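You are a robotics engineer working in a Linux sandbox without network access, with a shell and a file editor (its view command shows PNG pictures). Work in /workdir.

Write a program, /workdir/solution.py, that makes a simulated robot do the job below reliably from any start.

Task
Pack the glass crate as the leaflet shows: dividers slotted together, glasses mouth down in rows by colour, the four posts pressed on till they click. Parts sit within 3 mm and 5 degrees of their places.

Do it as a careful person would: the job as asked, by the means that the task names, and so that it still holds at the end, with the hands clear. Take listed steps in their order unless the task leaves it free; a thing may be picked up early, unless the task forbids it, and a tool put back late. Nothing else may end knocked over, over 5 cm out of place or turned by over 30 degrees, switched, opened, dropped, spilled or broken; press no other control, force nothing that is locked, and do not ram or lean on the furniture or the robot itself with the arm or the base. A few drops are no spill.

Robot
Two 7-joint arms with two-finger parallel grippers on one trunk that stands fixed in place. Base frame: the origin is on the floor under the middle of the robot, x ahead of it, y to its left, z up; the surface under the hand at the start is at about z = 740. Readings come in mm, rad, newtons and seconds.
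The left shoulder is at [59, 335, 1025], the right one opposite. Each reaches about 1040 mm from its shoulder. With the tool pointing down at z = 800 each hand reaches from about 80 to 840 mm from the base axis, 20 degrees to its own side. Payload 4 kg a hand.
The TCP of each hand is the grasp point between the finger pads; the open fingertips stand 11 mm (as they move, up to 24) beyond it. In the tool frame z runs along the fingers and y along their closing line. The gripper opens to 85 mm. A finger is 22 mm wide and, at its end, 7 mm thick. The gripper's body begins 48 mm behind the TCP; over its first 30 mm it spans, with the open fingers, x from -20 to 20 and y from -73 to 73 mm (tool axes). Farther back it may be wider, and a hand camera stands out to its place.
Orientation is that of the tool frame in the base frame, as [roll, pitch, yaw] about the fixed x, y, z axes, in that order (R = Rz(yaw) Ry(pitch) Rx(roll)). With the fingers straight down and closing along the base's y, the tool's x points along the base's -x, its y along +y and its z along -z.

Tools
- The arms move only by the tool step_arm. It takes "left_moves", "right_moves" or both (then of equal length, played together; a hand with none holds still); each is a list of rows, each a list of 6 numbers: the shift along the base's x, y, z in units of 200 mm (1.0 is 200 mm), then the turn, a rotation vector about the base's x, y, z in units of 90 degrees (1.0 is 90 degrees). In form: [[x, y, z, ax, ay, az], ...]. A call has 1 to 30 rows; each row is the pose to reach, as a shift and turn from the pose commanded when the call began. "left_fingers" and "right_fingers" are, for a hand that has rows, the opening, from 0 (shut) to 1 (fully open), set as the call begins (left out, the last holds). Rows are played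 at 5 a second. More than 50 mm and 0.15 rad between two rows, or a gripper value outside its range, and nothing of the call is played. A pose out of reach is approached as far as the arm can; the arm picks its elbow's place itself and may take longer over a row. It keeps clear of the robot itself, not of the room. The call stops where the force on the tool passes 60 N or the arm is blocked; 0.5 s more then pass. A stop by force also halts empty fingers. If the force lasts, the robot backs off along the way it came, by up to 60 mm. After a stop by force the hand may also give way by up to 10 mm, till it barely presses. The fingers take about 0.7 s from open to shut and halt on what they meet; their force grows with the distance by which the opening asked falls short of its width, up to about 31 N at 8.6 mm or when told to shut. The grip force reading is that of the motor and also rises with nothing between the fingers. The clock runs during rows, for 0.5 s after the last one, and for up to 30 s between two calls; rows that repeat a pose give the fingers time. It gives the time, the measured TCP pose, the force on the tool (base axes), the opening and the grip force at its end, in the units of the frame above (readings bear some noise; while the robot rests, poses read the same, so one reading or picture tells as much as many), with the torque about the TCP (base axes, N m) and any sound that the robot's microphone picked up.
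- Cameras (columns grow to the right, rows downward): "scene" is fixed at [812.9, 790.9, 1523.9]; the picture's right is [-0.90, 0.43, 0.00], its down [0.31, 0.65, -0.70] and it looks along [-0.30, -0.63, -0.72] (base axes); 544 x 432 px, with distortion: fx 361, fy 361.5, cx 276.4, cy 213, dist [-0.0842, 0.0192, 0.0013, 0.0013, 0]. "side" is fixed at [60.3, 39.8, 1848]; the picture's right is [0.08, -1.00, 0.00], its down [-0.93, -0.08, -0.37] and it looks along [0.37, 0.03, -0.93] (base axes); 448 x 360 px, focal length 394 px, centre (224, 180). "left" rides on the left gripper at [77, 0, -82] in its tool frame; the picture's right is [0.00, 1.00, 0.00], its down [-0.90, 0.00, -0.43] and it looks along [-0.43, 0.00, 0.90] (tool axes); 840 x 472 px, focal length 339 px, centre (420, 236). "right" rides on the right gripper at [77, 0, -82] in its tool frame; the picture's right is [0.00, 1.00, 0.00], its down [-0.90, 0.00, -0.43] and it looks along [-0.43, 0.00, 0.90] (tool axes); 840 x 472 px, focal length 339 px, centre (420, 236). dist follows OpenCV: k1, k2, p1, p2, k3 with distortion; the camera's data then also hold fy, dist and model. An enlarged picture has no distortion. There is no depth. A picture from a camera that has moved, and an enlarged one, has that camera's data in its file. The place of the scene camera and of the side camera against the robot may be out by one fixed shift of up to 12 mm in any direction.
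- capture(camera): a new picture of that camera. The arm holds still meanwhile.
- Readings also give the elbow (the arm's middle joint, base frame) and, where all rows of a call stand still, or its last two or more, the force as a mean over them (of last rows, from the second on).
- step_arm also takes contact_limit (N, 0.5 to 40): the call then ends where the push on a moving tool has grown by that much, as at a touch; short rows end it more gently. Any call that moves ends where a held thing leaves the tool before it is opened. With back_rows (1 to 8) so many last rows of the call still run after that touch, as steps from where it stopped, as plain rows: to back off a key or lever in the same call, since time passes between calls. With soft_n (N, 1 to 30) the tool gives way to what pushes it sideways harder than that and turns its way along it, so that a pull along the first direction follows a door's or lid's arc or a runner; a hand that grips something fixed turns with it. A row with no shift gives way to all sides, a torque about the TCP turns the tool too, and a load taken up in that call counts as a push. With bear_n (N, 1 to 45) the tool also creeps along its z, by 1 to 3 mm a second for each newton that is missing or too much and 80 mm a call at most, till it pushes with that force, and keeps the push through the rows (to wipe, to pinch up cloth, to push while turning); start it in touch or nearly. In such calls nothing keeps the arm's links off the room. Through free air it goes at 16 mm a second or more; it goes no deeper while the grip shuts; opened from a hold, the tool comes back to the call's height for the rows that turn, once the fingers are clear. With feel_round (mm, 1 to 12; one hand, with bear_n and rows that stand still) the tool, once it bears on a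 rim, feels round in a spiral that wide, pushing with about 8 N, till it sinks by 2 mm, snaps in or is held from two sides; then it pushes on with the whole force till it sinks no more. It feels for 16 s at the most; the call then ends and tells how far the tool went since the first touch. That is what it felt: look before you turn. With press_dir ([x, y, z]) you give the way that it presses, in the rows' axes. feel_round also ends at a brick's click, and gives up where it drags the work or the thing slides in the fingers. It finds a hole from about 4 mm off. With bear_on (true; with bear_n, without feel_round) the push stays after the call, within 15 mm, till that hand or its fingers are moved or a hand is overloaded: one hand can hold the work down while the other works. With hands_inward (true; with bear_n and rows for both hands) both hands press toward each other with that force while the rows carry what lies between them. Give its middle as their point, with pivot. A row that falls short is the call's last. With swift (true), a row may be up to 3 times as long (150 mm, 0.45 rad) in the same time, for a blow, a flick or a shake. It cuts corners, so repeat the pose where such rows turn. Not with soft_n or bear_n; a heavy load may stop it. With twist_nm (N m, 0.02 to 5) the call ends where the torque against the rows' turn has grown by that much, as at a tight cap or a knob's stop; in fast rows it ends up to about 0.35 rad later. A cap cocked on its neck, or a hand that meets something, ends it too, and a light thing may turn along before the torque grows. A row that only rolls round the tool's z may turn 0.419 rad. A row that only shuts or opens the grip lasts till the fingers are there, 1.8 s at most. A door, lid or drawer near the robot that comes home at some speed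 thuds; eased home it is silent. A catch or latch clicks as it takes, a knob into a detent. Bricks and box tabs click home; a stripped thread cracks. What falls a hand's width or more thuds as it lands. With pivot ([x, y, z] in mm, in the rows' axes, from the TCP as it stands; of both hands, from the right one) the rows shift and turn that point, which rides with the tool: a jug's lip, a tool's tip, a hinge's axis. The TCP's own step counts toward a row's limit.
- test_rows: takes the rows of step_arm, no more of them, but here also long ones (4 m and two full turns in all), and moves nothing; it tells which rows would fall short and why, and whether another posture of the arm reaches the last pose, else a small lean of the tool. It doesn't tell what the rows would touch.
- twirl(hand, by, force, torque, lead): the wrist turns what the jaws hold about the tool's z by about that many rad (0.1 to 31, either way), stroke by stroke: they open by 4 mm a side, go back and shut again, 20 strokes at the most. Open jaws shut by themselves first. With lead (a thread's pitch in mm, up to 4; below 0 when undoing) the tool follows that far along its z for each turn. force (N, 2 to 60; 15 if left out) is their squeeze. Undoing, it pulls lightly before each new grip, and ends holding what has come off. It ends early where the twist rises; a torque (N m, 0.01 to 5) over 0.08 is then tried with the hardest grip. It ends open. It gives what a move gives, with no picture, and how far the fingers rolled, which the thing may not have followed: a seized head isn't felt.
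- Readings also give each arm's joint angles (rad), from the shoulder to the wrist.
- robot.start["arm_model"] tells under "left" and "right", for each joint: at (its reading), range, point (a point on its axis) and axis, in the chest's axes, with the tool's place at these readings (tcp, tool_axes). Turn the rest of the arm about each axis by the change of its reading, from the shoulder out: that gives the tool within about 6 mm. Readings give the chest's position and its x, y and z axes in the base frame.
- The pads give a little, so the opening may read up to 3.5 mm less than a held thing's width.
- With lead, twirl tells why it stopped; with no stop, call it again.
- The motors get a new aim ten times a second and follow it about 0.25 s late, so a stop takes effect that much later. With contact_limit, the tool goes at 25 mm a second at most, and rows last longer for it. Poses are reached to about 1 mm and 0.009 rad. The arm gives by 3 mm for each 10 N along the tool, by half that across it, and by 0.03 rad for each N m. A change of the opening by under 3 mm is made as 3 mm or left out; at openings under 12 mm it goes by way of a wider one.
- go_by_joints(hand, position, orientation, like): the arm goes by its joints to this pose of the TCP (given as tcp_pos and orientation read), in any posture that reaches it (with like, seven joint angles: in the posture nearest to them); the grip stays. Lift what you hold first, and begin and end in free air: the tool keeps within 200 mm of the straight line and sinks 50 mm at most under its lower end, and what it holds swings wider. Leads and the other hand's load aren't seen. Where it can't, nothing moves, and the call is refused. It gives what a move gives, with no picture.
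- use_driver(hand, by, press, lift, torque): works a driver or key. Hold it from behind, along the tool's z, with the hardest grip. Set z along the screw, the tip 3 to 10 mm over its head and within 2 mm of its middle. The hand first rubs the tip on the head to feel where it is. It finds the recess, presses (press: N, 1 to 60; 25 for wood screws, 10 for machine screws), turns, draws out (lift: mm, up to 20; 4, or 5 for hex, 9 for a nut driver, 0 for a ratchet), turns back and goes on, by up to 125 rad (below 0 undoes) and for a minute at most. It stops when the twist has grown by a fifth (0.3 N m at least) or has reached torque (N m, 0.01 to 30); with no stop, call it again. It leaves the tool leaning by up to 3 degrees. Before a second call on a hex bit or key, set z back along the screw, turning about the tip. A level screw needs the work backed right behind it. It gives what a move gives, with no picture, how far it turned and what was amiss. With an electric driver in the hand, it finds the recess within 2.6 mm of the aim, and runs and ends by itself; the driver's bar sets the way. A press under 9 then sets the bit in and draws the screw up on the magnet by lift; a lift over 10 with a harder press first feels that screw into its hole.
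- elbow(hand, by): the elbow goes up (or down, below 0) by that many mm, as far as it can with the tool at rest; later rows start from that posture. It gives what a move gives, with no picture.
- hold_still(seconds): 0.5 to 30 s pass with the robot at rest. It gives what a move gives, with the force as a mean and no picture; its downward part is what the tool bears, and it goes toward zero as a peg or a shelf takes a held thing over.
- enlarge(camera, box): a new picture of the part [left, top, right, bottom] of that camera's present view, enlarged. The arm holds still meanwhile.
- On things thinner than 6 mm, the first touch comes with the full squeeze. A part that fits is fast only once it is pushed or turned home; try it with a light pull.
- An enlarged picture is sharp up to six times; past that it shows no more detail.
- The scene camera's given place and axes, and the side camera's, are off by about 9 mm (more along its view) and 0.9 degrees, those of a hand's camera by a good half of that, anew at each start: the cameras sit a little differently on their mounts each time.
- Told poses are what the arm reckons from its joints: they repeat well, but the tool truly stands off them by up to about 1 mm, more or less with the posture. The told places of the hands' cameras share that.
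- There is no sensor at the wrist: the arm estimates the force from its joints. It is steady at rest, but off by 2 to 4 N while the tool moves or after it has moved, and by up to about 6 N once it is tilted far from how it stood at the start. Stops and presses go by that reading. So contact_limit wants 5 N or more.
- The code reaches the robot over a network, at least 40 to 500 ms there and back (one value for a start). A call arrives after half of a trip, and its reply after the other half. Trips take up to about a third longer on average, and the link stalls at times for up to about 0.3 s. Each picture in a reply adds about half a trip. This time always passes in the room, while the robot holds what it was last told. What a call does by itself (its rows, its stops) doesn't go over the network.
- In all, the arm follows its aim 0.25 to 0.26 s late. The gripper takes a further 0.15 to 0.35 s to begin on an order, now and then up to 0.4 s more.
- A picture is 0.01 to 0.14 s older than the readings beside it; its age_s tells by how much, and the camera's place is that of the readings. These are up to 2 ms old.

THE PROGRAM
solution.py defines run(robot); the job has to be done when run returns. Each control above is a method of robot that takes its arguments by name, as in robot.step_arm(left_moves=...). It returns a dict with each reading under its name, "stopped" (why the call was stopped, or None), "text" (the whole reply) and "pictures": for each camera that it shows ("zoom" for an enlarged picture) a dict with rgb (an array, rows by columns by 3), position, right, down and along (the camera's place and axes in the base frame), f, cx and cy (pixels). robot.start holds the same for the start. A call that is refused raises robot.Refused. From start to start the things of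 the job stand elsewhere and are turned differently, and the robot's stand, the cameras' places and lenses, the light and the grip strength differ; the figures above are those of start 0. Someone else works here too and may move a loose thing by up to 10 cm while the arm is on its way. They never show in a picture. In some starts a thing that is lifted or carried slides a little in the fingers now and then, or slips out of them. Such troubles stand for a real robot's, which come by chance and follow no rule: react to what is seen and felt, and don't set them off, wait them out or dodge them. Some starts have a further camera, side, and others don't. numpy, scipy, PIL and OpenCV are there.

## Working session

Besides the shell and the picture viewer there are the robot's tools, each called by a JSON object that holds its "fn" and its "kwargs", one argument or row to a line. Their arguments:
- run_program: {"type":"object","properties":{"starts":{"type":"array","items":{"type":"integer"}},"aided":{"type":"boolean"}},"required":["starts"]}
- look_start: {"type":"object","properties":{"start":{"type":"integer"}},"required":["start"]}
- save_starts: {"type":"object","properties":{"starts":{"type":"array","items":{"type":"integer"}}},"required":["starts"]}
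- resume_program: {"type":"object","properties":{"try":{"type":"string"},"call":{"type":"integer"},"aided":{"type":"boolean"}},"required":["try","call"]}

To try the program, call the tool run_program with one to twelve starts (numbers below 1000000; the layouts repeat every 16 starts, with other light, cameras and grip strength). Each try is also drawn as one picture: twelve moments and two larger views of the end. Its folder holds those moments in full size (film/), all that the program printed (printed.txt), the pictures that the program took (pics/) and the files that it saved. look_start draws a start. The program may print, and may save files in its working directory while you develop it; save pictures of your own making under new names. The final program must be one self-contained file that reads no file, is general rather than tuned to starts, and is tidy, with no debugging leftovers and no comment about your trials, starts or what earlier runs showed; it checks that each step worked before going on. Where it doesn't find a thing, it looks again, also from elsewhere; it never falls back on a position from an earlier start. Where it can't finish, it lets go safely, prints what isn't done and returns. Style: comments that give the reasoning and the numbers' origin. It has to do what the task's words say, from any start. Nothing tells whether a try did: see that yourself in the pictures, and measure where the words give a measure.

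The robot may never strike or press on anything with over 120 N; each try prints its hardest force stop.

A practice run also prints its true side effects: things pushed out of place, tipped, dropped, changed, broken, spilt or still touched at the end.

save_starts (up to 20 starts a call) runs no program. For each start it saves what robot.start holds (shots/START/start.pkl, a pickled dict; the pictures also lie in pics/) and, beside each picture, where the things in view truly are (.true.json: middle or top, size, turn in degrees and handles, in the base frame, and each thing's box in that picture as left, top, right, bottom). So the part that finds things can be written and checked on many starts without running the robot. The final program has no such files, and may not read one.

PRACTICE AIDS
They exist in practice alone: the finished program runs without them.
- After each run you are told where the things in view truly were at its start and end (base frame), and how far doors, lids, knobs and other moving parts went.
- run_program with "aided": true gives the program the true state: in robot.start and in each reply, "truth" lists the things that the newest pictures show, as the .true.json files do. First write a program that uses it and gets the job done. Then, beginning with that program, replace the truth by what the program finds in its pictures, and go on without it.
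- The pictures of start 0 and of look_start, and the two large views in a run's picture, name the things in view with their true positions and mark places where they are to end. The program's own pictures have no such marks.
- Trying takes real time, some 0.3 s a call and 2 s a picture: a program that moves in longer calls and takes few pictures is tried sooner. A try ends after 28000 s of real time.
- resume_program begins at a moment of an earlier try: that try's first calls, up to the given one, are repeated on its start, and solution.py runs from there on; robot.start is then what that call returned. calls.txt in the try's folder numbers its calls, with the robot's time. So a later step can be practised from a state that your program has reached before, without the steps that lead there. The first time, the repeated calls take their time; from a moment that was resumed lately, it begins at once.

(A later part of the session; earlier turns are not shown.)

```bash
cd /workdir && cat dev/p7_grasps.py dev/p8_scene.py
```

```text
# ---------------------------------------------------------------------------
# Grasps, and seeing parts from close by
# ---------------------------------------------------------------------------
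PACK, PASS, SHIFT = "pack it", "pass it to the other hand", "lay it elsewhere"
GLASS_WIDTH = 46.5          # where the fingertips meet it, 42 mm from its mouth
ON_ITS_SIDE = turn_y(-90.0)         # from the base's axes to those of a part that lies along x
OVERTURNED = np.diag([1.0, -1.0, -1.0])


class Grasp:
    """Where on a part the middle of the fingertips goes and how the tool stands (both in the
    part's frame), how wide the part is there, how much wider the fingers come in, and what the
    grasp is good for. With `to_floor` the fingertips may meet what the part lies on."""

    def __init__(self, part, point, stand, width, play, use=PACK, to_floor=False):
        self.part, self.point, self.stand = part, point, stand
        self.width, self.play, self.use, self.to_floor = width, play, use, to_floor
        self.axes = part.axes @ stand
        self.tcp = part.at(point) - fingertip(width) * self.axes[:, 2]
        self.held = part.within(self.tcp, self.axes)
        self.lean = angle_between(self.axes[:, 2], -UP)

    def on(self, part):
        """The same grasp on the part in another place."""
        return Grasp(part, self.point, self.stand, self.width, self.play, self.use, self.to_floor)


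def divider_grasps(part):
    # By its faces, 14 mm off its middle, so that the camera is right over one end.
    grasps = [Grasp(part, (x, 0, DIVIDER_HEIGHT - 15), tool_axes(yaw), DIVIDER_THICKNESS, 20)
              for x, yaw in ((-14, 0), (14, 180))]
    # To pass it on, one hand holds it well to one end, which leaves the middle to the other.
    for x, yaw in itertools.product((-72, -58, -44, 44, 58, 72), (0, 180)):
        grasps += [Grasp(part, (x, 0, 15), OVERTURNED @ tool_axes(yaw), DIVIDER_THICKNESS, 20, PASS),
                   Grasp(part, (x, 0, DIVIDER_HEIGHT - 15), tool_axes(yaw), DIVIDER_THICKNESS, 20, PASS)]
        # One that lies flat is pinched by its long edges, with the fingertips level.
        along = part.axes[:, 0] * np.cos(np.radians(yaw))
        stand = part.axes.T @ tool_axes(bearing(along), 90 - angle_between(along, UP))
        across, through = np.abs(stand[2, 1]), np.abs(stand[1, 1])
        if across > 0.75:
            point = np.array([x, 0, DIVIDER_HEIGHT / 2]) + (5 + through * DIVIDER_HEIGHT / 2) * stand[:, 2]
            grasps += [Grasp(part, point, stand, DIVIDER_HEIGHT * across + DIVIDER_THICKNESS * through, play, PASS, True)
                       for play in (12, 7)]
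    return grasps


def glass_grasps(part):
    yaws = range(0, 360, 15)
    # The fingertips stay 6 mm over the dividers.
    grasps = [Grasp(part, 42 * UP, tool_axes(yaw, tilt), GLASS_WIDTH, play)
              for yaw in yaws for tilt in (0, -10, -20, -30) for play in (18, 10)]
    # One that stands on its base or lies is held near its mouth, which leaves the base free.
    grasps += [Grasp(part, 24 * UP, OVERTURNED @ tool_axes(yaw, tilt), 2 * GLASS_MOUTH - 1, 14, PASS)
               for yaw in yaws for tilt in (0, -20, -35)]
    return grasps + [Grasp(part, (10, 0, along), ON_ITS_SIDE @ tool_axes(yaw, tilt), 2 * GLASS_MOUTH - 2, play, PASS)
                     for yaw in (0, 180) for tilt in (0, -20, 20, -40, 35) for along in (14, 22) for play in (16, 9)]


def post_grasps(part):
    width = 2 * POST_RADIUS
    if part.lean < 30:
        return [Grasp(part, 14 * UP, tool_axes(yaw, tilt), width, 10) for yaw in range(0, 360, 15) for tilt in (0, -15, -30, -45)]
    # A lying post, whose x points down, stands up when the tool swings by 90 degrees. At a tilt
    # over 44 the camera would meet the table.
    grasps = [Grasp(part, (1, 0, along), ON_ITS_SIDE @ tool_axes(180, tilt), width, 10)
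              for along in (13, 17, 20) for tilt in (44, 40, 35)]
    # Where there is no room for that it is first laid elsewhere: by its sides, or by its ends
    # where something lies close beside it.
    grasps += [Grasp(part, (depth, 0, along), ON_ITS_SIDE @ tool_axes(yaw, tilt), width, 10, SHIFT)
               for yaw in (0, 180) for along in (8, 16, 24)
               for tilt, depth in ((0, 4), (0, 2.5), (-20, 2), (-40, 1), (-55, 0), (20, 2), (35, 1))]
    return grasps + [Grasp(part, (depth, aside, POST_HEIGHT / 2), ON_ITS_SIDE @ tool_axes(yaw, tilt), POST_HEIGHT, 10, SHIFT)
                     for yaw in (90, 270) for aside in (0, -6, 6)
                     for tilt, depth in ((0, 6), (0, 3.5), (-20, 4), (-35, 2), (20, 4), (30, 3))]


def grasps_of(part, use=None, steepest=58.0):
    """All grasps, or those of one use, whose tool leans by no more than `steepest`."""
    grasps = {"divider": divider_grasps, "glass": glass_grasps, "post": post_grasps}[part.kind](part)
    return [grasp for grasp in grasps if grasp.lean <= steepest and use in (None, grasp.use)]


def upright_tilt(held):
    """The tool's tilt at which a held part's z points up."""
    z = held.axes[:, 2]
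    return float(np.degrees(np.arctan2(-z[0], -z[2])))


def pose_for(held, origin, yaw):
    """The hand's (TCP, axes) that holds a part upright with its origin there."""
    axes = tool_axes(yaw, upright_tilt(held))
    return origin - axes @ held.origin, axes


def by_its_ends(view, divider, shifts):
    """The divider moved by the shift that suits its ends best; they are too few of its edges for
    a fit to mind them. At an end there is an edge across that doesn't run on, as one behind it
    would, and the long edges stop."""
    edges = divider_shape((view.eye - divider.origin) @ divider.axes)
    across = np.abs(edges[:, 1, 0]) < 0.5
    onward = edges[:, 1] * (0, DIVIDER_THICKNESS + 1, DIVIDER_HEIGHT)
    scores = -0.008 * np.linalg.norm(shifts, axis=1)
    for way in (-1, 1):
        last = way * edges[:, 0, 0] > DIVIDER_LENGTH / 2 - 20
        for chosen, moved, weight in ((across, 0, 1.5), (across, onward, -0.6), (across, -onward, -0.6),
                                      (~across, 0, 1.0), (~across, (22 * way, 0, 0), -1.0)):
            samples = placed(edges, np.eye(3), moved)[chosen & last]
            scores += weight * view.score_shifts(placed(samples, divider.axes, divider.origin), "lab", shifts)
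    return divider.moved(divider.origin + shifts[scores.argmax()])


def seen_closely(view, part):
    """A part that rests within some mm of where it is thought to be, as this picture shows it."""
    if part.kind == "divider":
        frame = turn_z(bearing(part.axes[:, 0]))
        part = part.sought(view, grid((0, 1), (10, 0.5), (0, 1)), grid((0, 1), (0, 1), (4, 0.4)), frame)
        part = part.fitted([view], (0.1, 1, 0.1, 0.01, 0.01, 1), frame, reaches=(3, 2))
        lower = part.origin - view.eye
        lower = frame[:, 1] * (lower @ frame[:, 1]) / -lower[2] - UP           # keeps the long edges where they show
        part = by_its_ends(view, part, grid((25, 0.5), (9, 1.5)) @ np.array([part.axes[:, 0], lower]))
        return part.fitted([view], (1, 1, 0.5, 0.01, 0.01, 1), frame, reaches=(3, 2, 2))
    lying = part.lean > 30 and part.lean < 150
    turns, turning = grid((0, 1), (0, 1), (16 * lying, 4)), 4 if lying else 0.01
    if part.kind == "post":
        part = part.sought(view, grid((7, 1.0), (7, 1.0), (0, 1)), turns, channel="hue")
        return part.fitted([view], (2, 2, 0.5, 0.01, 0.01, turning))
    # From afar, a glass on a tray may have been taken for one on the table, or the other way round.
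    standing = part.lean < 1 and part.origin[2] < TRAY + 4
    starts = [part] + [part.moved(np.r_[part.origin[:2], foot]) for foot in (TABLE, TRAY) if standing]
    return max((start.sought(view, grid((9, 1.0), (9, 1.0), (0, 1)), turns)
                .fitted([view], (2, 2, 0.3, 0.01, 0.01, turning), reaches=(3, 2, 2)) for start in starts),
               key=lambda fit: fit.share)


def seen_in_hand(view, held, slides):
    """The held part as the picture shows it. The pads fix its y, and its turn about x and z.
    It may have slid along any of these directions (tool frame), so each is tried in steps;
    nothing but a clearly better fit is taken for a slide."""
    shape = post_top_shape if held.kind == "post" else None
    if held.kind == "divider":
        divider = held.out_of(view.tcp, view.axes)
        held = by_its_ends(view, divider, grid((20, 0.5)) * divider.axes[:, 0]).within(view.tcp, view.axes)

    def fit(shift, turn=0.0):
        start = held.nudged(np.r_[shift, 0, turn, 0], np.eye(3)).out_of(view.tcp, view.axes)
        seen = start.fitted([view], (1.5, 0.5, 1.5, 0.3, 1.5, 0.3), view.axes, shape, reaches=(5, 3, 2, 2))
        return seen.share - min(0.012 * np.linalg.norm(shift), 0.12) - 0.01 * abs(turn), seen

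    fits = [fit(np.zeros(3))] + [fit(far * way * [1, 0, 1]) for way in slides for far in np.arange(2.5, 21, 2.5)]
    if max(worth for worth, _ in fits) < 0.5:
        fits += [fit(shift, turn) for shift in grid((6, 3), (0, 1), (6, 3)) for turn in (-12, -6, 0, 6, 12)]
    seen = max(fits, key=lambda f: f[0])[1]
    held = seen.within(view.tcp, view.axes)
    held.share = seen.share
    return held


def seen_in_air(view, part, holder):
    """A part in the other hand, whose tool has the axes `holder`, as this picture shows it.
    Pinched by its edges, a divider may have rolled between the pads."""
    turns = grid((21, 7) if part.kind == "divider" else (0, 1), (6, 1.5), (0, 1))
    shifts = grid((9, 1.5), (9, 1.5), (6, 3)) @ (holder.T @ view.axes).T
    shifts = shifts[np.abs(shifts[:, 1]) < 4.6]             # the pads hold it in their middle
    return part.sought(view, shifts, turns, holder).fitted([view], (2, 2, 2, 4, 2, 1), holder, reaches=(3, 2, 2))


def seen_in_place(views, part):
    """A packed part, as these pictures show it."""
    if part.kind == "divider":          # the guides fix all but its height and pitch
        starts = [part.nudged(np.array([0, 0, up, 0, 0, 0.0]), part.axes) for up in (0, 4, 8)]
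        spread = (1, 0.3, 3, 0.3, 2, 0.2)
    else:
        starts = [part.moved(part.origin + shift) for shift in grid((2.5, 2.5), (2.5, 2.5), (0, 1))]
        spread = (2, 2, 0.5, 0.5, 0.5, 0.01)
    return max((start.fitted(views, spread, part.axes, reaches=(4, 3, 2)) for start in starts), key=lambda fit: fit.share)


def sits_in(part, place):
    """Whether a part is in this place. A glass has 5 mm of play toward the corners of its cell."""
    aligned = part.kind != "divider" or abs(part.axes[:, 0] @ place.axes[:, 0]) > 0.997
    return (part.name == place.name and aligned and apart(part.middle, place.middle) < 6
            and abs(part.middle[2] - place.middle[2]) < 3 and angle_between(part.axes[:, 2], place.axes[:, 2]) < 4)


# ---------------------------------------------------------------------------
# What is known of the table, and looking for what isn't
# ---------------------------------------------------------------------------
def leaflet():
    """Each part at its place in the crate's frame, in the leaflet's order: the white dividers
    (slots up) square to the labelled wall, the black ones across them, green glasses in the
    row farthest from the label, then orange, then blue, and a post on each corner."""
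    guides, cells = (-GUIDE_AT, GUIDE_AT), (-CELL_PITCH, 0.0, CELL_PITCH)
    return ([Part("divider", "white", (x, 0, FLOOR), turn_z(90)) for x in guides]
            + [Part("divider", "black", (0, y, FLOOR), np.eye(3)) for y in guides]
            + [Part("glass", colour, (x, y, FLOOR), np.eye(3))
               for colour, y in zip(("green", "orange", "blue"), cells[::-1]) for x in cells]
            + [Part("post", "red", corner, np.eye(3)) for corner in box_corners(*[(-BOSS_AT, BOSS_AT)] * 2, [BOSS_TOP])])


# Each hand's half of the table as (middle, half width), and the camera's (place, yaw, tilt)
# for pictures that show all of it from at least two sides.
AREA = {"left": ((450.0, 350.0), 330.0), "right": ((570.0, -230.0), 380.0)}
SURVEYS = {
    "left": [((500, 130, 1080), 110, -5), ((580, 340, 1080), 180, 5), ((500, 560, 1080), 250, -5)],
    "right": [((520, -20, 1100), 255, -5), ((740, -250, 1120), 180, -20), ((560, -280, 1100), 180, 0),
              ((520, -420, 1100), 105, -5)]}
SURE_SHARE = 0.55           # a glass that stands on its base passes for an upturned one with up to this
CRATE_SHARE = 0.62          # true fits have 0.7 and more, one that is off by the rim's groove under 0.6


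def same_part(a, b):
    """Whether two finds would fill the same space."""
    if a.kind != b.kind:
        return False
    if a.kind == "divider":
        gap = np.abs((b.middle - a.middle) @ a.axes)
        return bool(np.all(gap < (DIVIDER_LENGTH / 2, 14, 20)) and abs(a.axes[:, 0] @ b.axes[:, 0]) > 0.97)
    return np.linalg.norm(a.middle - b.middle) < {"glass": 40, "post": 17}[a.kind]


class Scene:
    """The hands, the crate, and each part as it was last seen."""

    def __init__(self, robot):
        self.hands = self.left, self.right = Hand(robot, "left"), Hand(robot, "right")
        self.crate = self.tray = None
        self.places = leaflet()
        self.packed = []        # of the places
        self.loose = []         # parts still to pack
        self.vacated = []       # parts as they stood when they were taken
        self.holders = []       # dividers as they stood in their holders
        self.searched = set()   # the kinds whose loose parts are known, as nothing has gone wrong since
        self.trouble = None     # where something last went wrong

    def other(self, hand):
        return self.left if hand is self.right else self.right

    def hand_for(self, kind):
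        return self.right if kind == "glass" else self.left

    def hand_near(self, place):
        return self.left if place[1] > self.crate[1] else self.right

    def make_way(self, hand):
        """Gets the other arm out of this one's way, and this one into a good posture."""
        self.other(hand).park()
        if hand.wound_up:
            print('unwinding', hand.side, hand.joints)  #D
            hand.unwind()

    def in_place(self, place, crate=None):
        crate = self.crate if crate is None else crate
        return place.out_of(in_crate(crate, (0, 0, 0)), turn_z(crate[2]))

    def over_crate(self, point):
        return np.abs((point - in_crate(self.crate, (0, 0, 0))) @ turn_z(self.crate[2]))[:2].max() < BOSS_AT + BOSS_RADIUS

    def known_parts(self):
        return [self.in_place(place) for place in self.packed] + self.loose

    def obstacles(self, near, but=None):
        """Points of everything known that a hand at this place could touch."""
        walls = [placed(line((-106, y, z), (106, y, z), 36), turn_z(a), 0.0)[:, 0] for a in (0, 90, 180, 270)
                 for y, z in ((WALL_INNER, WALL_TOP), (WALL_OUTER, WALL_TOP), (WALL_OUTER, 20))]
        pegs = box_corners((-BOSS_AT, BOSS_AT), (-BOSS_AT, BOSS_AT), [PEG_TOP])
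        # Two clips, 12 mm high, keep a divider upright.
        clips = [d.at(box_corners((-76, -66, 66, 76), (-5, 5), (4, 12))) for d in self.holders]
        points = np.concatenate([in_crate(self.crate, np.concatenate(walls + [pegs])), self.tray.skin()] + clips
                                + [part.skin() for part in self.known_parts() if part is not but])
        return points[np.linalg.norm(points - near, axis=1) < 420]

    # ----- the crate -----
    def prepare(self):
        """Sets both hand cameras right, and finds the crate and its label."""
        views = []
        for hand in self.hands:
            view = hand.look()
            hand.unwind()
            hand.mount, share = mount_by_fingers([view, hand.look()])
            print(hand.side, 'mount', hand.mount, round(share, 2), hand.joints)  #D
            view.remount(hand.mount)
            views.append(view.veil_fingers())
        self.crate = self.find_crate(self.right, (500.0, 20.0), 260.0, views)
        redness = {}
        for hand, sides in ((self.right, ((90, 200), (180, 70), (225, 70))), (self.left, ((270, 200), (0, 200), (135, 70)))):
            self.make_way(hand)
            views = [hand.look_at(self.crate, 230, self.crate[2] + side, back) for side, back in sides]
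            hand.mount, self.crate, share = mount_by_crate(views, hand.mount, self.crate)
            print(hand.side, 'mount', hand.mount, self.crate, round(share, 2))  #D
            if share < 0.6:
                raise Setback("the crate's edges don't fit its pictures")
            for view in views:
                view.remount(hand.mount)
                self.read_label(view, redness)
        # A label measures 35 and more, a bare wall 1.
        for turn in sorted((0, 90, 180, 270), key=lambda turn: turn in redness):
            if max(redness.values(), default=0) < 12:
                hand = self.left if turn == 180 else self.right
                self.make_way(hand)
                self.read_label(hand.look_at(self.crate, 190, self.crate[2] + turn + 90, 190), redness)
        print('labels', redness)  #D
        if max(redness.values(), default=0) < 12:
            raise Setback("the crate's label wasn't found")
        self.crate[2] += max(redness, key=redness.get)

    def read_label(self, view, redness):
        for turn in (0, 90, 180, 270):
            seen = label_redness(view, self.crate + [0, 0, turn, 0])
            if seen is not None:
                redness[turn] = max(seen, redness.get(turn, 0))

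    def views_round(self, hand, place, height=270.0):
        """Pictures of a place from three sides, each taken when it is asked for."""
        self.make_way(hand)
        obstacles = self.tray.skin() if self.tray else np.zeros((0, 3))
        for side in (0, -70, 70):
            yield hand.look_at(place, height, hand.middle_yaw(np.r_[place[:2], TABLE]) + side, 110, obstacles)

    def find_crate(self, hand, centre, span, views=()):
        """Searches these pictures, and then new ones."""
        for view in itertools.chain(views, self.views_round(hand, centre, 330.0)):
            crate, share = fit_crate(view, search_crate(view, centre, span, TABLE))
            print('find_crate', crate, round(share, 2))  #D
            if share > CRATE_SHARE + 0.03:
                return crate
        raise Setback("the crate wasn't found")

    def crate_in(self, hand, view):
        """The crate as this picture shows it, with the picture's own errors."""
        crate, share = fit_crate(view, self.crate)
        print('   crate', crate - self.crate, round(share, 2))  #D
        if share < CRATE_SHARE:
            self.crate_lost(hand)
        self.crate = np.r_[crate[:3], self.crate[3]]
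        return crate

    def crate_lost(self, hand):
        """Finds the crate anew and ends the step. Taking it to have turned by less than 45
        degrees keeps its label's side."""
        crate = self.find_crate(hand, self.crate[:2], 140.0)
        self.crate = np.r_[crate[:2], self.crate[2] + wrapped(crate[2] - self.crate[2], 90), self.crate[3]]
        raise Setback("the crate wasn't seen where it had been")

    # ----- the parts -----
    def survey(self, hand, kind):
        """Pictures of this hand's half of the table. They also tell where the parts are that a
        search for another kind has to keep clear of."""
        self.make_way(hand)
        views = [hand.look_from(np.array(eye, float), tool_axes(yaw, tilt)) for eye, yaw, tilt in SURVEYS[hand.side]]
        for view in views:
            view.veil(in_crate(self.crate, box_corners((-116, 116), (-116, 116), (0, 50))))
            for place in self.packed:
                view.veil(self.in_place(place).skin())
        if hand is self.left:
            self.tray = Tray(views, *AREA["left"])
        resident = "post" if hand is self.left else "glass"
        if resident != kind and resident not in self.searched:
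            self.loose = [part for part in self.loose if part.kind != resident] + self.resting(resident, views, *AREA[hand.side])
        return views

    def outlooks(self, kind):
        """Ever more sets of pictures to search, each with the middle and half width of what it shows."""
        hand = self.hand_for(kind)
        yield self.survey(hand, kind), *AREA[hand.side]
        yield list(self.views_round(hand, self.crate)), self.crate[:2], 220.0
        yield self.survey(self.other(hand), kind), *AREA[self.other(hand).side]

    def resting(self, kind, views, centre, span):
        """Parts that rest as they are laid out, best first."""
        if kind == "glass":
            found = find_glasses(views, centre, span)
        elif kind == "post":
            found = find_posts(views, centre, span, self.tray.floor_at)
        else:
            found = find_dividers(views, self.tray.origin, 190, bearing(self.tray.axes[:, 1]) + np.arange(-4.0, 4.1), self.tray.floor_at)
            self.holders = max(self.holders, found, key=len)
        return sorted(found, key=lambda part: -part.share)

    def fallen(self, kind, colours, views, centre, span):
        """Parts of these colours, however they lie, best first."""
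        if kind == "divider":
            found = find_fallen_dividers(views, centre, span, self.crate)
        else:
            found = []
            for colour in colours:
                # Neighbours of one colour would run together into one lump.
                unveiled = [view.clear.copy() for view in views]
                for view, part in itertools.product(views, self.known_parts()):
                    if part.colour == colour:
                        view.veil(part.skin())
                found += find_fallen_round(views, centre, span, kind, colour)
                for view, clear in zip(views, unveiled):
                    view.clear = clear
        return sorted(found, key=lambda part: -part.share)

    def missing(self, kind):
        """The colours of which fewer parts are known than the leaflet shows."""
        known = self.known_parts() + [hand.held for hand in self.hands if hand.held]
        return sorted({place.colour for place in self.places if place.kind == kind and
                       sum(p.name == place.name for p in known) < sum(p.name == place.name for p in self.places)})

    def note(self, parts):
        """Takes in those of these finds that are new. One that fell into a place of its own is packed."""
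        for part in parts:
            if (part.colour in self.missing(part.kind) and not any(same_part(known, part) for known in self.known_parts())
                    and not in_crate_wall(self.crate, part)):
                print('   found', part.name, part.middle.round(), 'lean %.0f' % part.lean, 'x' if part.kind == 'divider' else 'z', part.axes[:, 0 if part.kind == 'divider' else 2], round(part.share, 2))  #D
                filled = [place for place in self.places if part.kind != "post" and sits_in(part, self.in_place(place))]
                self.packed += filled
                self.loose += [] if filled else [part]

    def search(self, place):
        """Finds the loose parts of this place's kind, first where the last trouble was, and looks
        farther afield as long as one is missing. Doubtful finds only make up what is left."""
        kind, spot = place.kind, self.trouble
        self.loose, self.trouble = [part for part in self.loose if part.kind != kind], None
        if spot is not None:
            outlook = list(self.views_round(self.hand_near(spot), spot)), spot[:2], 170.0
            self.note([part for part in self.resting(kind, *outlook) if part.share > SURE_SHARE])
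            self.note(self.fallen(kind, [place.colour], *outlook))
        for outlook in self.outlooks(kind):
            found = self.resting(kind, *outlook)
            self.note([part for part in found if part.share > SURE_SHARE])
            print('outlook', kind, np.round(outlook[1]), len(found), 'missing', self.missing(kind))  #D
            if self.missing(kind):
                self.note(self.fallen(kind, self.missing(kind), *outlook) + found)
            if not self.missing(kind):
                break
        self.searched.add(kind)
```

```bash
cd /workdir && cat dev/p9_job.py
```

```text
# ---------------------------------------------------------------------------
# The job
# ---------------------------------------------------------------------------
# Over its place a part is first held high enough to clear all that is in the crate, then just
# over what it has to enter.
LOOK_HEIGHT = {"divider": 74.0, "glass": 72.0, "post": 32.0}
ENTRY_HEIGHT = {"divider": 45.0, "glass": 45.0, "post": 16.0}
# How much lower than reckoned the floor is felt for; a divider's height in the hand shows poorly.
OVERTRAVEL = {"divider": 20.0, "glass": 3.0}
OPEN_TO_LEAVE = {"divider": 12.0, "glass": 7.0, "post": 8.0}        # more than the part's width
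LEAST_SHARE = {"divider": 0.5, "glass": 0.33, "post": 0.5}          # of its edges, for a part to count as seen
DETOUR = {PACK: 0.0, SHIFT: 2.4, PASS: 3.0}
MEETING_HEIGHT = 960.0      # a level hand's camera hangs 103 mm lower, and clears the packed crate
TRIES = 6


class NoRoom(Setback):
    """There is nowhere to put down what a hand holds."""


class Job(Scene):
    def __init__(self, robot):
        super().__init__(robot)
        self.failed = []        # poses (TCP, axes) that didn't work

    # ----- choosing how -----
    def pose_cost(self, hand, tcp, axes, openings, obstacles):
        """0 for a pose that is easy and has room all round; from about 3 on it is likely to fail."""
        strain = max(hand.strain(tcp, axes), hand.strain(np.r_[tcp[:2], TRAVEL_HEIGHT], axes))
        if strain > 2:
            return 99.0
        over_floor = hand_skin(tcp, axes, max(openings))[2:, ..., 2].min() - TRAY       # all but the fingers
        room = min(over_floor, *(hand_clearance(tcp, axes, opening, obstacles) for opening in openings))
        failures = sum(1 + 2 * (np.trace(axes.T @ other_axes) > 2.8)                    # within 25 degrees
                       for other, other_axes in self.failed if np.linalg.norm(tcp - other) < 30)
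        return 6 * strain ** 2 + max(0.0, 8 - room) ** 2 / 25 + 6 * max(0.0, 0.5 - room) + failures

    def grasp_cost(self, hand, grasp, obstacles):
        return (self.pose_cost(hand, grasp.tcp, grasp.axes, (grasp.width, grasp.width + grasp.play), obstacles)
                + grasp.lean / 60 + 2 / grasp.play + DETOUR[grasp.use] + grasp.width / 60 * (grasp.use == SHIFT))

    def packing_options(self, hand, grasp, held, place):
        """Pairs of cost and yaw for putting a part that is held like this into its place."""
        target = self.in_place(place)
        obstacles = self.obstacles(target.origin, but=grasp.part)
        deepest = target.origin - 3 * UP * (place.kind == "post")          # the pads give under the press
        yaws = bearing(target.axes[:, 0]) + np.arange(0, 360, 180 if place.kind == "divider" else 15)
        return [(self.pose_cost(hand, *pose_for(held, deepest, yaw), [grasp.width + OPEN_TO_LEAVE[place.kind]], obstacles), yaw)
                for yaw in yaws]

    def grasp_options(self, hand, parts, place=None, use=None):
        """Pairs of cost and (hand, grasp) for taking one of these parts, and for packing it there."""
        options, packing = [], {}
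        for part in parts:
            obstacles = self.obstacles(part.middle, but=part)
            # What lies in the crate is in the way of all else; a doubtful find may be false.
            urgency = 8.0 * self.over_crate(part.middle) - 4 * max(0.0, SURE_SHARE - part.share)
            for grasp in grasps_of(part, use):
                cost = self.grasp_cost(hand, grasp, obstacles) - urgency
                if place and grasp.use == PACK:
                    hold = tuple(np.round(grasp.held.origin))
                    if hold not in packing:
                        packing[hold] = min(self.packing_options(hand, grasp, grasp.held, place))[0]
                    cost += packing[hold]
                options.append((cost, (hand, grasp)))
        return options

    def choose(self, place):
        """The hand and the grasp by which a part gets to this place most easily."""
        parts = [part for part in self.loose if part.name == place.name]
        hand = self.hand_for(place.kind)
        options = self.grasp_options(hand, parts, place)
        if any(self.hand_near(part.middle) is not hand for part in parts):
            options += [(cost + 1, choice) for cost, choice in self.grasp_options(self.other(hand), parts, place)]
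        if not options:
            raise Setback(f"no {place.name} was found that can be taken")
        hand, grasp = cheapest(options)
        print('chose', grasp.part.name, grasp.part.middle.round(), hand.side, grasp.use, 'yaw %.0f lean %.0f w %.0f+%.0f cost %.2f' % (stand_of(grasp.axes)[0], grasp.lean, grasp.width, grasp.play, min(o[0] for o in options)), np.round(grasp.point), 't', hand.reply['time_s'])  #D
        return hand, grasp

    # ----- taking and putting down -----
    def take(self, hand, grasp):
        """Looks at the part again from just above, since it may have been moved, and takes it."""
        part, closing = grasp.part, grasp.axes[:, 1]
        up = unit(UP - closing[2] * closing)            # along the pads
        self.make_way(hand)
        self.failed.append((grasp.tcp, grasp.axes))     # until it has worked
        self.trouble = part.middle
        hand.travel(grasp.tcp + 50 * up, grasp.axes, grasp.width + grasp.play)
        seen = seen_closely(hand.look(), part)
        print('   refind', seen.origin - part.origin, round(seen.share, 2))  #D
        if seen.share < LEAST_SHARE[part.kind]:
            raise Setback(f"the {part.name} isn't where it was")
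        grasp = grasp.on(seen)
        hand.pose_at(grasp.tcp + 50 * up, grasp.axes)
        met = hand.feel(grasp.tcp + 10 * up * grasp.to_floor - hand.tcp, step=5.0)
        if grasp.to_floor and not met and hand.feel(grasp.tcp - hand.tcp, 6.0, 1.5):
            # The tips are aimed 3 mm under the part; they reach farther as they close.
            met = (hand.tcp - grasp.tcp) @ up > 5.5
            print('   floor', hand.tcp - grasp.tcp, hand.force)  #D
            hand.shift(1.2 * up, 2.0)
        if met:
            raise Setback(f"the fingers met something on their way to the {part.name}")
        hand.close_on(grasp)
        self.failed.pop()
        self.trouble = None
        self.loose.remove(part)
        self.vacated.append(seen)
        hand.shift(20 * up, 10.0)
        hand.rise()

    def rests_for(self, part):
        """Poses in which a part could be put down: where one of its kind stood, or for a post
        along the middle of the tray that the dividers have left, or where a glass stood."""
        if part.kind != "post":
            return [spot.moved(spot.origin, spot.axes @ turn_z(turn)) for spot in self.vacated if spot.kind == part.kind
                    for turn in range(0, 360, 180 if part.kind == "divider" else 90)]
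        spots = [self.tray.origin + x * self.tray.axes[:, 0] for x in (-60, -20, 20, 60)]
        spots += [spot.origin for spot in self.vacated if spot.kind == "glass" and spot.lean < 1]
        foot = np.r_[part.middle[:2], part.skin()[:, 2].min()]
        return [part.within(foot, np.eye(3)).out_of(spot, turn_z(turn)) for spot in spots for turn in range(0, 360, 30)]

    def set_aside(self, hand):
        """Puts the held part down on a free spot, so that it is easy to take from there, and returns it."""
        options = []
        for rest in self.rests_for(hand.grasp.part):
            grasp, obstacles = hand.grasp.on(rest), self.obstacles(rest.middle)
            room = np.linalg.norm(obstacles - rest.middle, axis=1).min(initial=45.0)
            cost = self.pose_cost(hand, grasp.tcp, grasp.axes, [grasp.width + 10], obstacles) + (45 - room) / 4
            if cost < 12 and grasp.lean < 60 and not self.over_crate(rest.middle):
                options.append((cost + min([9.0] + [self.grasp_cost(hand, g, obstacles) for g in grasps_of(rest, PACK)[:3]]), grasp))
        if not options:
            raise NoRoom(f"the {hand.side} hand reaches no free spot for the {hand.held.name}")
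        grasp = cheapest(options)
        self.make_way(hand)
        hand.travel(grasp.tcp + 50 * UP, grasp.axes)
        hand.pose_at(grasp.tcp + 50 * UP, grasp.axes)
        if not hand.feel(-38 * UP, step=5.0):
            hand.feel(-14 * UP, 6.0, 1.5)
        print('   laid', grasp.part.middle, hand.tcp - grasp.tcp, hand.force)  #D
        part = hand.let_go(10)
        part.share = 1.0
        self.loose.append(part)
        return part

    def look_in_hand(self, hand):
        """A picture that tells how the part lies in the fingers, and in which it is then veiled.
        A part slides the way that is down, now or when it was lifted."""
        view = hand.look()
        downs = [-hand.axes[2], -hand.grasp.axes[2]]
        held = seen_in_hand(view, hand.held, downs[:1 + (angle_between(*downs) > 20)])
        print('   held', held.middle - hand.held.middle, 'tilt %.1f' % (upright_tilt(held) - upright_tilt(hand.held)), round(held.share, 2), 'w', hand.opening)  #D
        if held.share > 0.4:
            hand.held = held
        view.veil(hand.carried.skin())
        return view

    # ----- from hand to hand, for a part that doesn't stand as it is to be packed -----
    def meeting(self, giver, taker):
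        """The giver's pose (TCP, axes) and the taker's grasp that suit both arms best. Each arm
        stays on its own side, and they meet beside the crate where they can."""
        held, across = giver.held, unit(SHOULDER[taker.side] - SHOULDER[giver.side])
        skin = hand_skin(np.zeros(3), np.eye(3), giver.grasp.width + giver.grasp.play, 4).reshape(-1, 3)
        widest = max(grasp.play for grasp in grasps_of(held, PACK, 180))
        takes = [((30 - hand_clearance(g.tcp, g.axes, g.width + g.play, skin, 30.0)) ** 2 / 150, g)
                 for g in grasps_of(held, PACK, 180) if g.play == widest]
        gives = []
        for aside in (-220, 0, 220):
            spot = np.array([430.0, self.crate[1] + aside, MEETING_HEIGHT])
            obstacles = self.obstacles(spot)
            obstacles = obstacles[obstacles[:, 2] > MEETING_HEIGHT - 130]
            for lean, swing, yaw in itertools.product((10, 30, 45, 60, 75, 88), (0, -30, 30, -60, 60), range(0, 360, 30)):
                axes = turned_by(lean * heading(bearing(across) + swing - 90)) @ tool_axes(yaw)
                tcp = spot - axes @ held.middle
                cost = max(self.pose_cost(giver, place, axes, [giver.grasp.width], obstacles) for place in (tcp, tcp - 80 * across))
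                gives.append((cost + 0.8 * (aside == 0) + lean / 200 + axes[0, 2] ** 2, tcp, axes, obstacles))
        best = (12.0, None)
        for (cost, tcp, axes, obstacles), (crowding, grasp) in itertools.product(sorted(gives, key=lambda give: give[0]), takes):
            along = axes @ grasp.axes[:, 2]
            if cost + crowding < best[0] and along[2] < -0.02 and along @ across < 0.1:
                grasp = grasp.on(held.out_of(tcp, axes))
                total = cost + crowding + grasp.lean / 200 + along[0] ** 2 + max(
                    self.pose_cost(taker, grasp.tcp - back * along, grasp.axes, [grasp.width], obstacles) for back in (0, 130))
                best = min(best, (total, (tcp, axes, grasp)), key=lambda option: option[0])
        if best[1] is None:
            raise Setback(f"the hands can't pass the {held.name} as it is held")
        print('   meeting %.2f' % best[0], best[1][0], best[1][1][:, 2], best[1][2].tcp, best[1][2].axes[:, 2])  #D
        return best[1]

    def hand_over(self, giver):
        """Passes the held part to the other hand, which it returns."""
        taker = self.other(giver)
        self.look_in_hand(giver)
        tcp, axes, grasp = self.meeting(giver, taker)
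        along, own_side = grasp.axes[:, 2], 80 * unit(SHOULDER[giver.side] * [0, 1, 0])
        self.make_way(giver)
        self.failed += [(tcp, axes), (grasp.tcp, grasp.axes)]
        giver.rise(MEETING_HEIGHT - 20)
        giver.park()
        taker.rise(grasp.tcp[2] - 130 * along[2])
        taker.go(grasp.tcp - 130 * along, grasp.axes, grasp.width + grasp.play)
        try:
            giver.go(tcp + own_side, axes)
            giver.pose_at(tcp, axes)
            self.look_in_hand(giver)
            grasp = grasp.on(giver.carried)
            taker.go(grasp.tcp - 50 * along, grasp.axes, rest=2)
            seen = seen_in_air(taker.look(), giver.carried, giver.axes)
            print('   in air', (seen.middle - giver.carried.middle) @ grasp.axes, angle_between(seen.axes[:, 2], giver.carried.axes[:, 2]), round(seen.share, 2))  #D
            grasp = grasp.on(seen) if seen.share > 0.4 else grasp
            taker.pose_at(grasp.tcp - 50 * grasp.axes[:, 2], grasp.axes)
            if taker.feel(grasp.tcp - taker.tcp, step=4.0):
                raise Setback(f"the {taker.side} hand met something on its way to the {grasp.part.name}")
            taker.close_on(grasp)
            giver.let_go(giver.grasp.play, -60 * giver.axes[:, 2])
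            del self.failed[-2:]
        finally:
            taker.shift(-120 * taker.axes[:, 2], 20.0)
            giver.shift(own_side, 20.0)
        giver.park()
        return taker

    # ----- packing -----
    def fetch(self, place):
        """Takes a part for this place and returns the hand. Where a fallen one lies hemmed in, what
        leaves the fingers no room is moved away first."""
        for _ in range(3):
            hand, grasp = self.choose(place)
            room, nearest = min([(15.0, None)] + [(hand_clearance(grasp.tcp, grasp.axes, grasp.width + grasp.play, part.skin()), part)
                                                  for part in self.loose if part.name != place.name], key=lambda pair: pair[0])
            options = self.grasp_options(hand, [nearest]) if room < 0.5 else []
            if not options:
                break
            print('   clearing', nearest.name, nearest.middle, room)  #D
            self.take(*cheapest(options))
            self.set_aside(hand)
        self.take(hand, grasp)
        return hand

    def regrasp(self, hand, place):
        """Returns the hand that holds this one's part, once it is held the way it can be packed."""
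        if hand.grasp.use == PASS:
            return self.hand_over(hand)
        if hand.grasp.use == SHIFT:
            options = self.grasp_options(hand, [self.set_aside(hand)], place, PACK)
            if not options:
                raise Setback(f"the {place.name} didn't come to lie flat")
            self.take(*cheapest(options))
        return hand

    def aim(self, hand, place, yaw):
        """Carries the held part over its place. From a picture of both it works out the hand's
        pose with the part in its place."""
        kind = place.kind
        tcp, axes = pose_for(hand.held, self.in_place(place).origin, yaw)
        # A divider is drawn back so that the far wall shows, a post so that its peg does.
        aside = {"divider": -35.0, "glass": 0.0, "post": 14.0 if upright_tilt(hand.held) > -25 else -22.0}[kind]
        hand.travel(tcp + LOOK_HEIGHT[kind] * UP + aside * heading(yaw), axes)
        view = self.look_in_hand(hand)
        if kind == "post":
            peg, share = fit_peg(view, self.crate, place.origin)
            print('   peg', peg - self.in_place(place).origin, round(share, 2))  #D
            if share < 0.6:
                self.crate_lost(hand)
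            target = place.moved(peg)
        else:
            target = self.in_place(place, self.crate_in(hand, view))
        if kind == "divider":
            yaw += wrapped(bearing(target.axes[:, 0]) - bearing(axes @ hand.held.axes[:, 0]), 180)
        return pose_for(hand.held, np.r_[target.origin[:2], self.in_place(place).origin[2]], yaw)

    def press_on(self, hand, seat):
        """Presses a held post down till it clicks, which takes about 15 N; from 28 N on it slides
        in the fingers. The peg's top is 10 mm over its seat."""
        clicks = hand.clicks
        hand.feel((seat - hand.tcp[2] - 8) * UP, step=1.5)
        print('   touched', hand.tcp[2] - seat, hand.force)  #D
        for push in (20, 27):
            if hand.clicks == clicks:
                hand.feel(-14 * UP, push, 1.0)
                print('   pressed', hand.tcp[2] - seat, hand.force)  #D
            if hand.clicks == clicks and hand.tcp[2] - seat > 5:
                hand.feel_round(4, 20)
                print('   felt round', hand.tcp[2] - seat, hand.force)  #D

    def press_from_above(self, hand, post):
        """Presses a post that is on its peg with the shut fingertips, harder than a grip can:
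        push fits go home with 30 N at most."""
        tcp = post.at(POST_HEIGHT * UP) + (fingertip(0) + 20) * UP
        self.make_way(hand)
        hand.travel(tcp, tool_axes(hand.middle_yaw(tcp)), 0.0)
        hand.pose_at(tcp, hand.axes)
        clicks = hand.clicks
        hand.feel(-26 * UP, step=1.5)
        if hand.clicks == clicks:
            hand.feel(-18 * UP, 35.0, 1.0)
        print('   pressed top', hand.tcp - tcp, hand.force)  #D
        hand.shift(30 * UP, 10.0)

    def lower_in(self, hand, place, yaw):
        """One attempt to bring the held part into its place, where it is then let go. Caught on a
        wall or a divider it stops 18 mm or more too high; a little less is a slide in the fingers."""
        kind, clicks = place.kind, hand.clicks
        tcp, axes = self.aim(hand, place, yaw)
        hand.pose_at(tcp + LOOK_HEIGHT[kind] * UP, axes)
        if hand.feel((ENTRY_HEIGHT[kind] - LOOK_HEIGHT[kind]) * UP, step=5.0):
            return False
        hand.pose_at(tcp + ENTRY_HEIGHT[kind] * UP, axes)
        print('   aimed', hand.tcp - tcp)  #D
        if kind == "post":
            self.press_on(hand, tcp[2])
        else:
            hand.feel((tcp[2] - hand.tcp[2] - OVERTRAVEL[kind]) * UP)
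        print('   lowered', hand.tcp - tcp, hand.force)  #D
        # A post that has come down its peg sticks there; pulling it off would lift the crate.
        if hand.clicks == clicks and hand.tcp[2] - tcp[2] > (4 if kind == "post" else 12):
            return False
        self.trouble = hand.tcp         # until the part has been seen in its place
        hand.let_go(OPEN_TO_LEAVE[kind])
        if kind == "post" and hand.clicks == clicks:
            self.press_from_above(hand, self.in_place(place))
        return True

    def insert(self, hand, place):
        for _ in range(3):
            self.make_way(hand)
            options = self.packing_options(hand, hand.grasp, hand.held, place)
            yaw = cheapest(options)
            print('   place yaw %.0f cost %.2f' % (yaw, min(options)[0]))  #D
            try:
                if self.lower_in(hand, place, yaw):
                    return
                print(f"The {place.name} didn't go in.")
            except OutOfReach as setback:
                print(f"Setback: {setback}.")
                self.failed.append(pose_for(hand.held or hand.grasp.held, self.in_place(place).origin, yaw))
                if not hand.held:
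                    raise
            hand.shift(45 * UP, 10.0)
        raise Setback(f"the {place.name} wouldn't go in")

    def check(self, hand, place):
        """Looks whether the part sits in its place. A divider's height shows only from the side."""
        hand.rise()
        if place.kind == "divider":
            middle = in_crate(self.crate, -2.5 * place.origin * [1, 1, 0])
            hand.go(np.r_[middle[:2], TRAVEL_HEIGHT + 20], tool_axes(hand.yaw), rest=2)
        view = hand.look()
        target = self.in_place(place, None if place.kind == "post" else self.crate_in(hand, view))
        seen = seen_in_place([view], target)
        print('   check', (seen.middle - target.middle) @ target.axes, '%.1f deg' % angle_between(seen.axes[:, 2], UP), round(seen.share, 2))  #D
        if seen.share < 0.35 or not sits_in(seen, target):
            raise Setback(f"the {place.name} isn't seen in its place")

    def pack(self, place):
        for hand in self.hands:
            if hand.held and hand.held.name != place.name:
                self.set_aside(hand)
        hand = next((hand for hand in self.hands if hand.held), None)
        if not hand and (place.kind not in self.searched or all(part.name != place.name for part in self.loose)):
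            self.search(place)
        if place in self.packed:
            return
        target, clicks = self.in_place(place), self.left.clicks + self.right.clicks
        on_peg = [part for part in self.loose if part.kind == "post" == place.kind and apart(part.middle, target.middle) < 6]
        if on_peg and not hand:
            hand = self.left
            self.loose.remove(on_peg[0])
            self.press_from_above(hand, target)
        else:
            hand = self.regrasp(hand or self.fetch(place), place)
            self.insert(hand, place)
        if place.kind != "post" or self.left.clicks + self.right.clicks == clicks:
            self.check(hand, place)
        self.trouble = None
        self.packed.append(place)

    def inspect(self, tolerance):
        """Looks the packed glasses over from two sides, as they have play in their cells and later
        work may have shifted them. One that is off by more than `tolerance` is to be packed anew."""
        hand, sights = self.right, {place: [] for place in self.packed if place.kind == "glass"}
        self.make_way(hand)
        for side in (-60, 60):
            view = hand.look_at(self.crate, 250, hand.middle_yaw(in_crate(self.crate, UP)) + side, 70)
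            crate = self.crate_in(hand, view)
            for place, seen in sights.items():
                seen.append(seen_in_place([view], self.in_place(place, crate)))
                seen[-1].origin -= self.in_place(place, crate).origin
        for place, seen in sights.items():
            off = np.average([s.origin for s in seen], axis=0, weights=[s.share ** 2 + 1e-3 for s in seen])
            print('inspect', place.name, off @ turn_z(self.crate[2]), [(s.origin[:2].round(1).tolist(), round(s.share, 2)) for s in seen])  #D
            if np.hypot(*off[:2]) > tolerance:
                self.packed.remove(place)
                self.loose.append(self.in_place(place).moved(self.in_place(place).origin + off))
                self.loose[-1].share = 1.0

    def recover(self):
        """After a setback both hands go up, and what they hold is put down to be taken anew."""
        for hand in self.hands:
            if hand.tcp[2] < hand.travel_height - 40:
                hand.shift(30 * UP, 10.0)
            hand.rise()
        for hand in self.hands:
            if hand.held:
                with contextlib.suppress(NoRoom):       # it is then tried again as it is held
                    self.set_aside(hand)

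    def persist(self, step, *arguments):
        for tries in range(TRIES):
            try:
                if tries:
                    self.recover()
                return step(*arguments)
            except Setback as setback:
                print(f"Setback: {setback}.")
                self.searched.clear()
                if isinstance(setback, Dropped):
                    self.trouble = setback.place
        raise Setback(f"a step failed {TRIES} times over")

    def do(self):
        """Packs up to the last glass and then up to the last post, each time till all sits well.
        Of the 3 mm allowed, the pictures' own error takes some."""
        self.persist(self.prepare)
        for kinds, tolerances in ((("divider", "glass"), (2.2, 2.6, None)), (("glass", "post"), (2.6, 2.8, None))):
            for tolerance in tolerances:
                waiting = [place for place in self.places if place.kind in kinds and place not in self.packed]
                for place in waiting:
                    if place not in self.packed:
                        self.persist(self.pack, place)
                if waiting and tolerance:
                    self.persist(self.inspect, tolerance)

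    def leave(self):
        """Takes the hands clear. What one still holds is set aside, or else lowered till it rests."""
        for hand in self.hands:
            with contextlib.suppress(Setback):
                hand.rise()
                if hand.held:
                    self.set_aside(hand)
            with contextlib.suppress(Setback):
                if hand.held:
                    hand.feel((TABLE - hand.tcp[2]) * UP, 6.0)
                    hand.let_go(10)
                hand.park()


def run(robot):
    job = Job(robot)
    try:
        job.do()
    except Setback as setback:
        print(f"Giving up: {setback}.")
    job.leave()
    undone = [place.name for place in job.places if place not in job.packed]
    print("Not packed: " + ", ".join(undone) if undone else "The crate is packed.")
```

```bash
cd /workdir && cat dev/build.sh dev/dbg.py dev/exp7.py dev/lg.sh dev/lib.py; ls dev runs | head -100
```

```text
#!/bin/sh
# build.sh dev [extra]: with debug lines; build.sh: final
cd /workdir
if [ "$1" = dev ]; then shift; cat dev/p[1-9]_*.py dev/dbg.py "$@" > solution.py
else cat dev/p[1-9]_*.py | grep -v '#D$' > solution.py; fi
python3 -m py_compile solution.py


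# ===== development only =====
import pickle as _pk, sys as _sys
np.set_printoptions(precision=2, suppress=True, linewidth=200)
_N = [0]
_TR = {}
def _dump(hand, view, truth, tag):
    _pk.dump(dict(png=cv2.imencode('.png', view.rgb)[1], f=view.focus, c=view.middle, tcp=view.tcp, axes=view.axes, opening=view.opening,
                  side=hand.side, mount=hand.mount.copy(), truth=truth, tag=tag, time=hand.reply['time_s'], yaw=hand.yaw, lean=hand.lean, held=hand.held and dict(vars(hand.held))), open('w%03d_%s.pkl' % (_N[0], tag), 'wb'))
    view.number = _N[0]
    _N[0] += 1
def _look(self):
    r = self.robot.capture(camera=self.side)
    view = View(r['pictures'][self.side], self.tcp, self.axes, self.opening, self.mount).veil_fingers()
    f = _sys._getframe(1)
    while f.f_code.co_name in ('look_from', '<listcomp>', 'look_at', 'more_views'): f = f.f_back
    if r.get('truth'): _TR['now'] = r['truth']
    _dump(self, view, r.get('truth'), f.f_code.co_name)
    return view
Hand.look = _look
_LOG = open('log.txt', 'w')
_print = print
def print(*a, **k):
    _print(*a, **k, file=_LOG, flush=True)
_read = Hand.read
_JL = open('joints.txt', 'w')
def _read2(self, reply):
    t = reply.get('text', '')
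    lines = [l for l in t.splitlines() if not l.startswith(('left_', 'right_', 'chest', 'time_s', 'left joints', 'right joints'))]
    lines = [l.replace('the force on the tool changed by as much as was asked; the commanded pose now lies on the row\'s line, as far along as the tool got', 'touch') for l in lines]
    lines = [l for l in lines if not l.endswith('touch')]
    if lines and reply is not self.robot.start:
        print('      [%s %.0f] %s' % (self.side, reply['time_s'], ' / '.join(lines)[:300]))
    try:
        return _read(self, reply)
    finally:
        _print(reply['time_s'], self.side, self.tcp, 'yaw %.0f' % self.yaw, np.array(reply[self.side + '_joint angles']), np.array(reply[self.side + '_elbow']), self.force, self.opening, file=_JL, flush=True)
Hand.read = _read2

# deliberate drops: (kind, n-th take of that kind) -> (tilt, swing)
_DROPS = {('divider', 0): (0, 45), ('divider', 2): (5, 70), ('divider', 5): (8, 30), ('glass', 0): (-35, 40), ('glass', 2): (30, 50), ('post', 0): (0, 30)}
_COUNT = {}
_take = Job.take
_rng = None
def _take2(self, hand, grasp):
    global _rng
    _rng = _rng or np.random.default_rng(int(self.crate[0] * 100))
    _take(self, hand, grasp)
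    kind = grasp.part.kind
    n = _COUNT[kind] = _COUNT.get(kind, -1) + 1
    if (kind, n) in _DROPS and grasp.use == PACK and _sys._getframe(1).f_code.co_name == 'fetch':
        tilt, swing = _DROPS[kind, n]
        spot = hand.tcp + _rng.uniform(0, 0.45) * np.r_[self.crate[:2] - hand.tcp[:2], 0]
        if kind == 'glass': spot[0] = max(spot[0], self.crate[0] - 40)
        hand.go(spot, tool_axes(hand.yaw + _rng.uniform(-15, 15), tilt))
        part, hand.held = hand.held, None
        way = swing * heading(_rng.uniform(0, 360))
        hand.play([(hand.tcp + s * way, hand.axes) for s in np.linspace(0.15, 1, 7)], 85)
        print('DROP', part.name, hand.tcp)
        raise Dropped(part, hand.tcp)
Job.take = _take2
_leaflet = leaflet
def _do(self):
    self.persist(self.prepare)
    for place in self.places[:7] + self.places[13:14]:
        try:
            self.persist(self.pack, place)
        except Setback as s:
            print('Giving up on', place.name, s)
            self.leave()
    self.persist(self.inspect, 9)
Job.do = _do
#!/bin/sh
# notable lines of runs
for r in "$@"; do echo "== $r"; grep -n "Setback\|Giving\|packed\|didn't\|unwinding\|felt round\|pressed top\|DROP\|meeting\|in air\|pass it\|\[\(left\|right\) $X" $r/log.txt | grep -v "heard: snap$" | cut -c1-${W:-220}; echo "snaps $(grep -c 'heard: snap' $r/log.txt)"; done
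import sys,pickle,time,glob,json,os
_parts=[p for p in('p1_base','p2_edges','p3_crate','p4_parts','p5_strays') if os.path.exists(f'/workdir/dev/{p}.py')]
exec(''.join(open(f'/workdir/dev/{p}.py').read() for p in _parts))
np.set_printoptions(precision=2,suppress=True,linewidth=200)
from PIL import Image, ImageDraw
def load(f,mount=None):
    d=pickle.load(open(f,'rb'))
    v=View(dict(rgb=cv2.imdecode(d['png'],1),f=d['f'],cx=d['c'][0],cy=d['c'][1]),d['tcp'],d['axes'],d['opening'],d['mount'] if mount is None else mount)
    v.d=d; v.side=d['side']; v.tag=d['tag']; v.truth=d['truth']; v.file=f
    return v.veil_fingers()
RUNS={int(p.split('start')[1]):p for p in glob.glob('/workdir/runs/00[67]_start*')}
def views(s,side=None,tags=None,mounts=None):
    out=[]
    for f in sorted(glob.glob(RUNS[s]+'/w*.pkl')):
        if tags and not any(f.endswith(t+'.pkl') for t in tags): continue
        v=load(f)
        if side and v.side!=side: continue
        if mounts: v.remount(mounts[s,v.side]); v.veil_fingers()
        out.append(v)
    return out
def truth(s):
    T={}
    for f in glob.glob(f'/workdir/shots/{s%16}/pics/*.true.json'):
        for t in json.load(open(f))['things']: T[(t['name'],tuple(t['centre']))]=t
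    return [T[k] for k in sorted(T)]
def crop(v,centre,half,scale,edges=None,pts=None):
    c=v.project(np.array(centre,float)) if len(centre)==3 else np.array(centre,float)
    hx,hy=(half,half) if np.isscalar(half) else half
    M=np.array([[scale,0,-(c[0]-hx-0.5)*scale-0.5],[0,scale,-(c[1]-hy-0.5)*scale-0.5]])
    im=cv2.warpAffine(v.rgb,M,(int(2*hx*scale),int(2*hy*scale)),flags=cv2.INTER_CUBIC)
    P=[]
    if edges is not None: P.append((edges[:,0],(255,255,0)))
    if pts is not None: P.append((np.array(pts,float),(0,255,255)))
    for p,col in P:
        for u in (v.project(p)-c+[hx,hy])*scale-0.5:
            if np.abs(u).max()<1e4: cv2.circle(im,(int(u[0]*16),int(u[1]*16)),14,col,-1,cv2.LINE_AA,4)
    return im
def sheet(ims,cols,out='/workdir/tmp/o.png',labels=None):
    w=max(i.shape[1] for i in ims);h=max(i.shape[0] for i in ims)
    W=np.zeros((h*((len(ims)+cols-1)//cols),w*cols,3),np.uint8)
    for k,i in enumerate(ims):
        if i.ndim==2: i=np.dstack([i]*3)
        i=np.ascontiguousarray(np.clip(i,0,255).astype(np.uint8))
        if labels: cv2.putText(i,str(labels[k]),(3,12),0,0.4,(255,255,0),1,cv2.LINE_AA)
        W[h*(k//cols):h*(k//cols)+i.shape[0],w*(k%cols):w*(k%cols)+i.shape[1]]=i
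    Image.fromarray(W).save(out)
dev:
base0.py
base1.py
build.sh
dbg.py
exp1.py
exp2.py
exp3.py
exp4.py
exp5.py
exp6.py
exp7.py
fing.py
geo1.py
geo2.py
handshape.py
lg.sh
lib.py
mkfall.py
mock.py
mont.py
p1_base.py
p2_edges.py
p3_crate.py
p4_parts.py
p5_strays.py
p6_hand.py
p7_grasps.py
p8_scene.py
p9_job.py
room.py
show.py
slips.py
t_bundle.py
t_col.py
t_cr.py
t_ends.py
t_err.py
t_fall.py
t_find.py
t_fing.py
t_g.py
t_g2.py
t_lab.py
t_meas.py
t_meas2.py
t_mount.py
t_p2.py
t_p3.py
t_plan.py
t_stray.py
t_tray.py
vis0.py

runs:
002_start0
003_start0
004_start0
005_start0
006_start1
006_start8
007_start0
007_start10
007_start11
007_start13
007_start14
007_start2
007_start3
007_start4
007_start5
007_start6
007_start7
007_start9
008_start0
009_start5
009_start9
010_start16
010_start19
010_start21
010_start26
011_start16
011_start19
011_start21
011_start26
012_start32
012_start33
012_start34
012_start35
012_start36
012_start37
012_start38
012_start39
012_start40
012_start41
012_start42
012_start43
013_start0
013_start1
013_start2
013_start3
```

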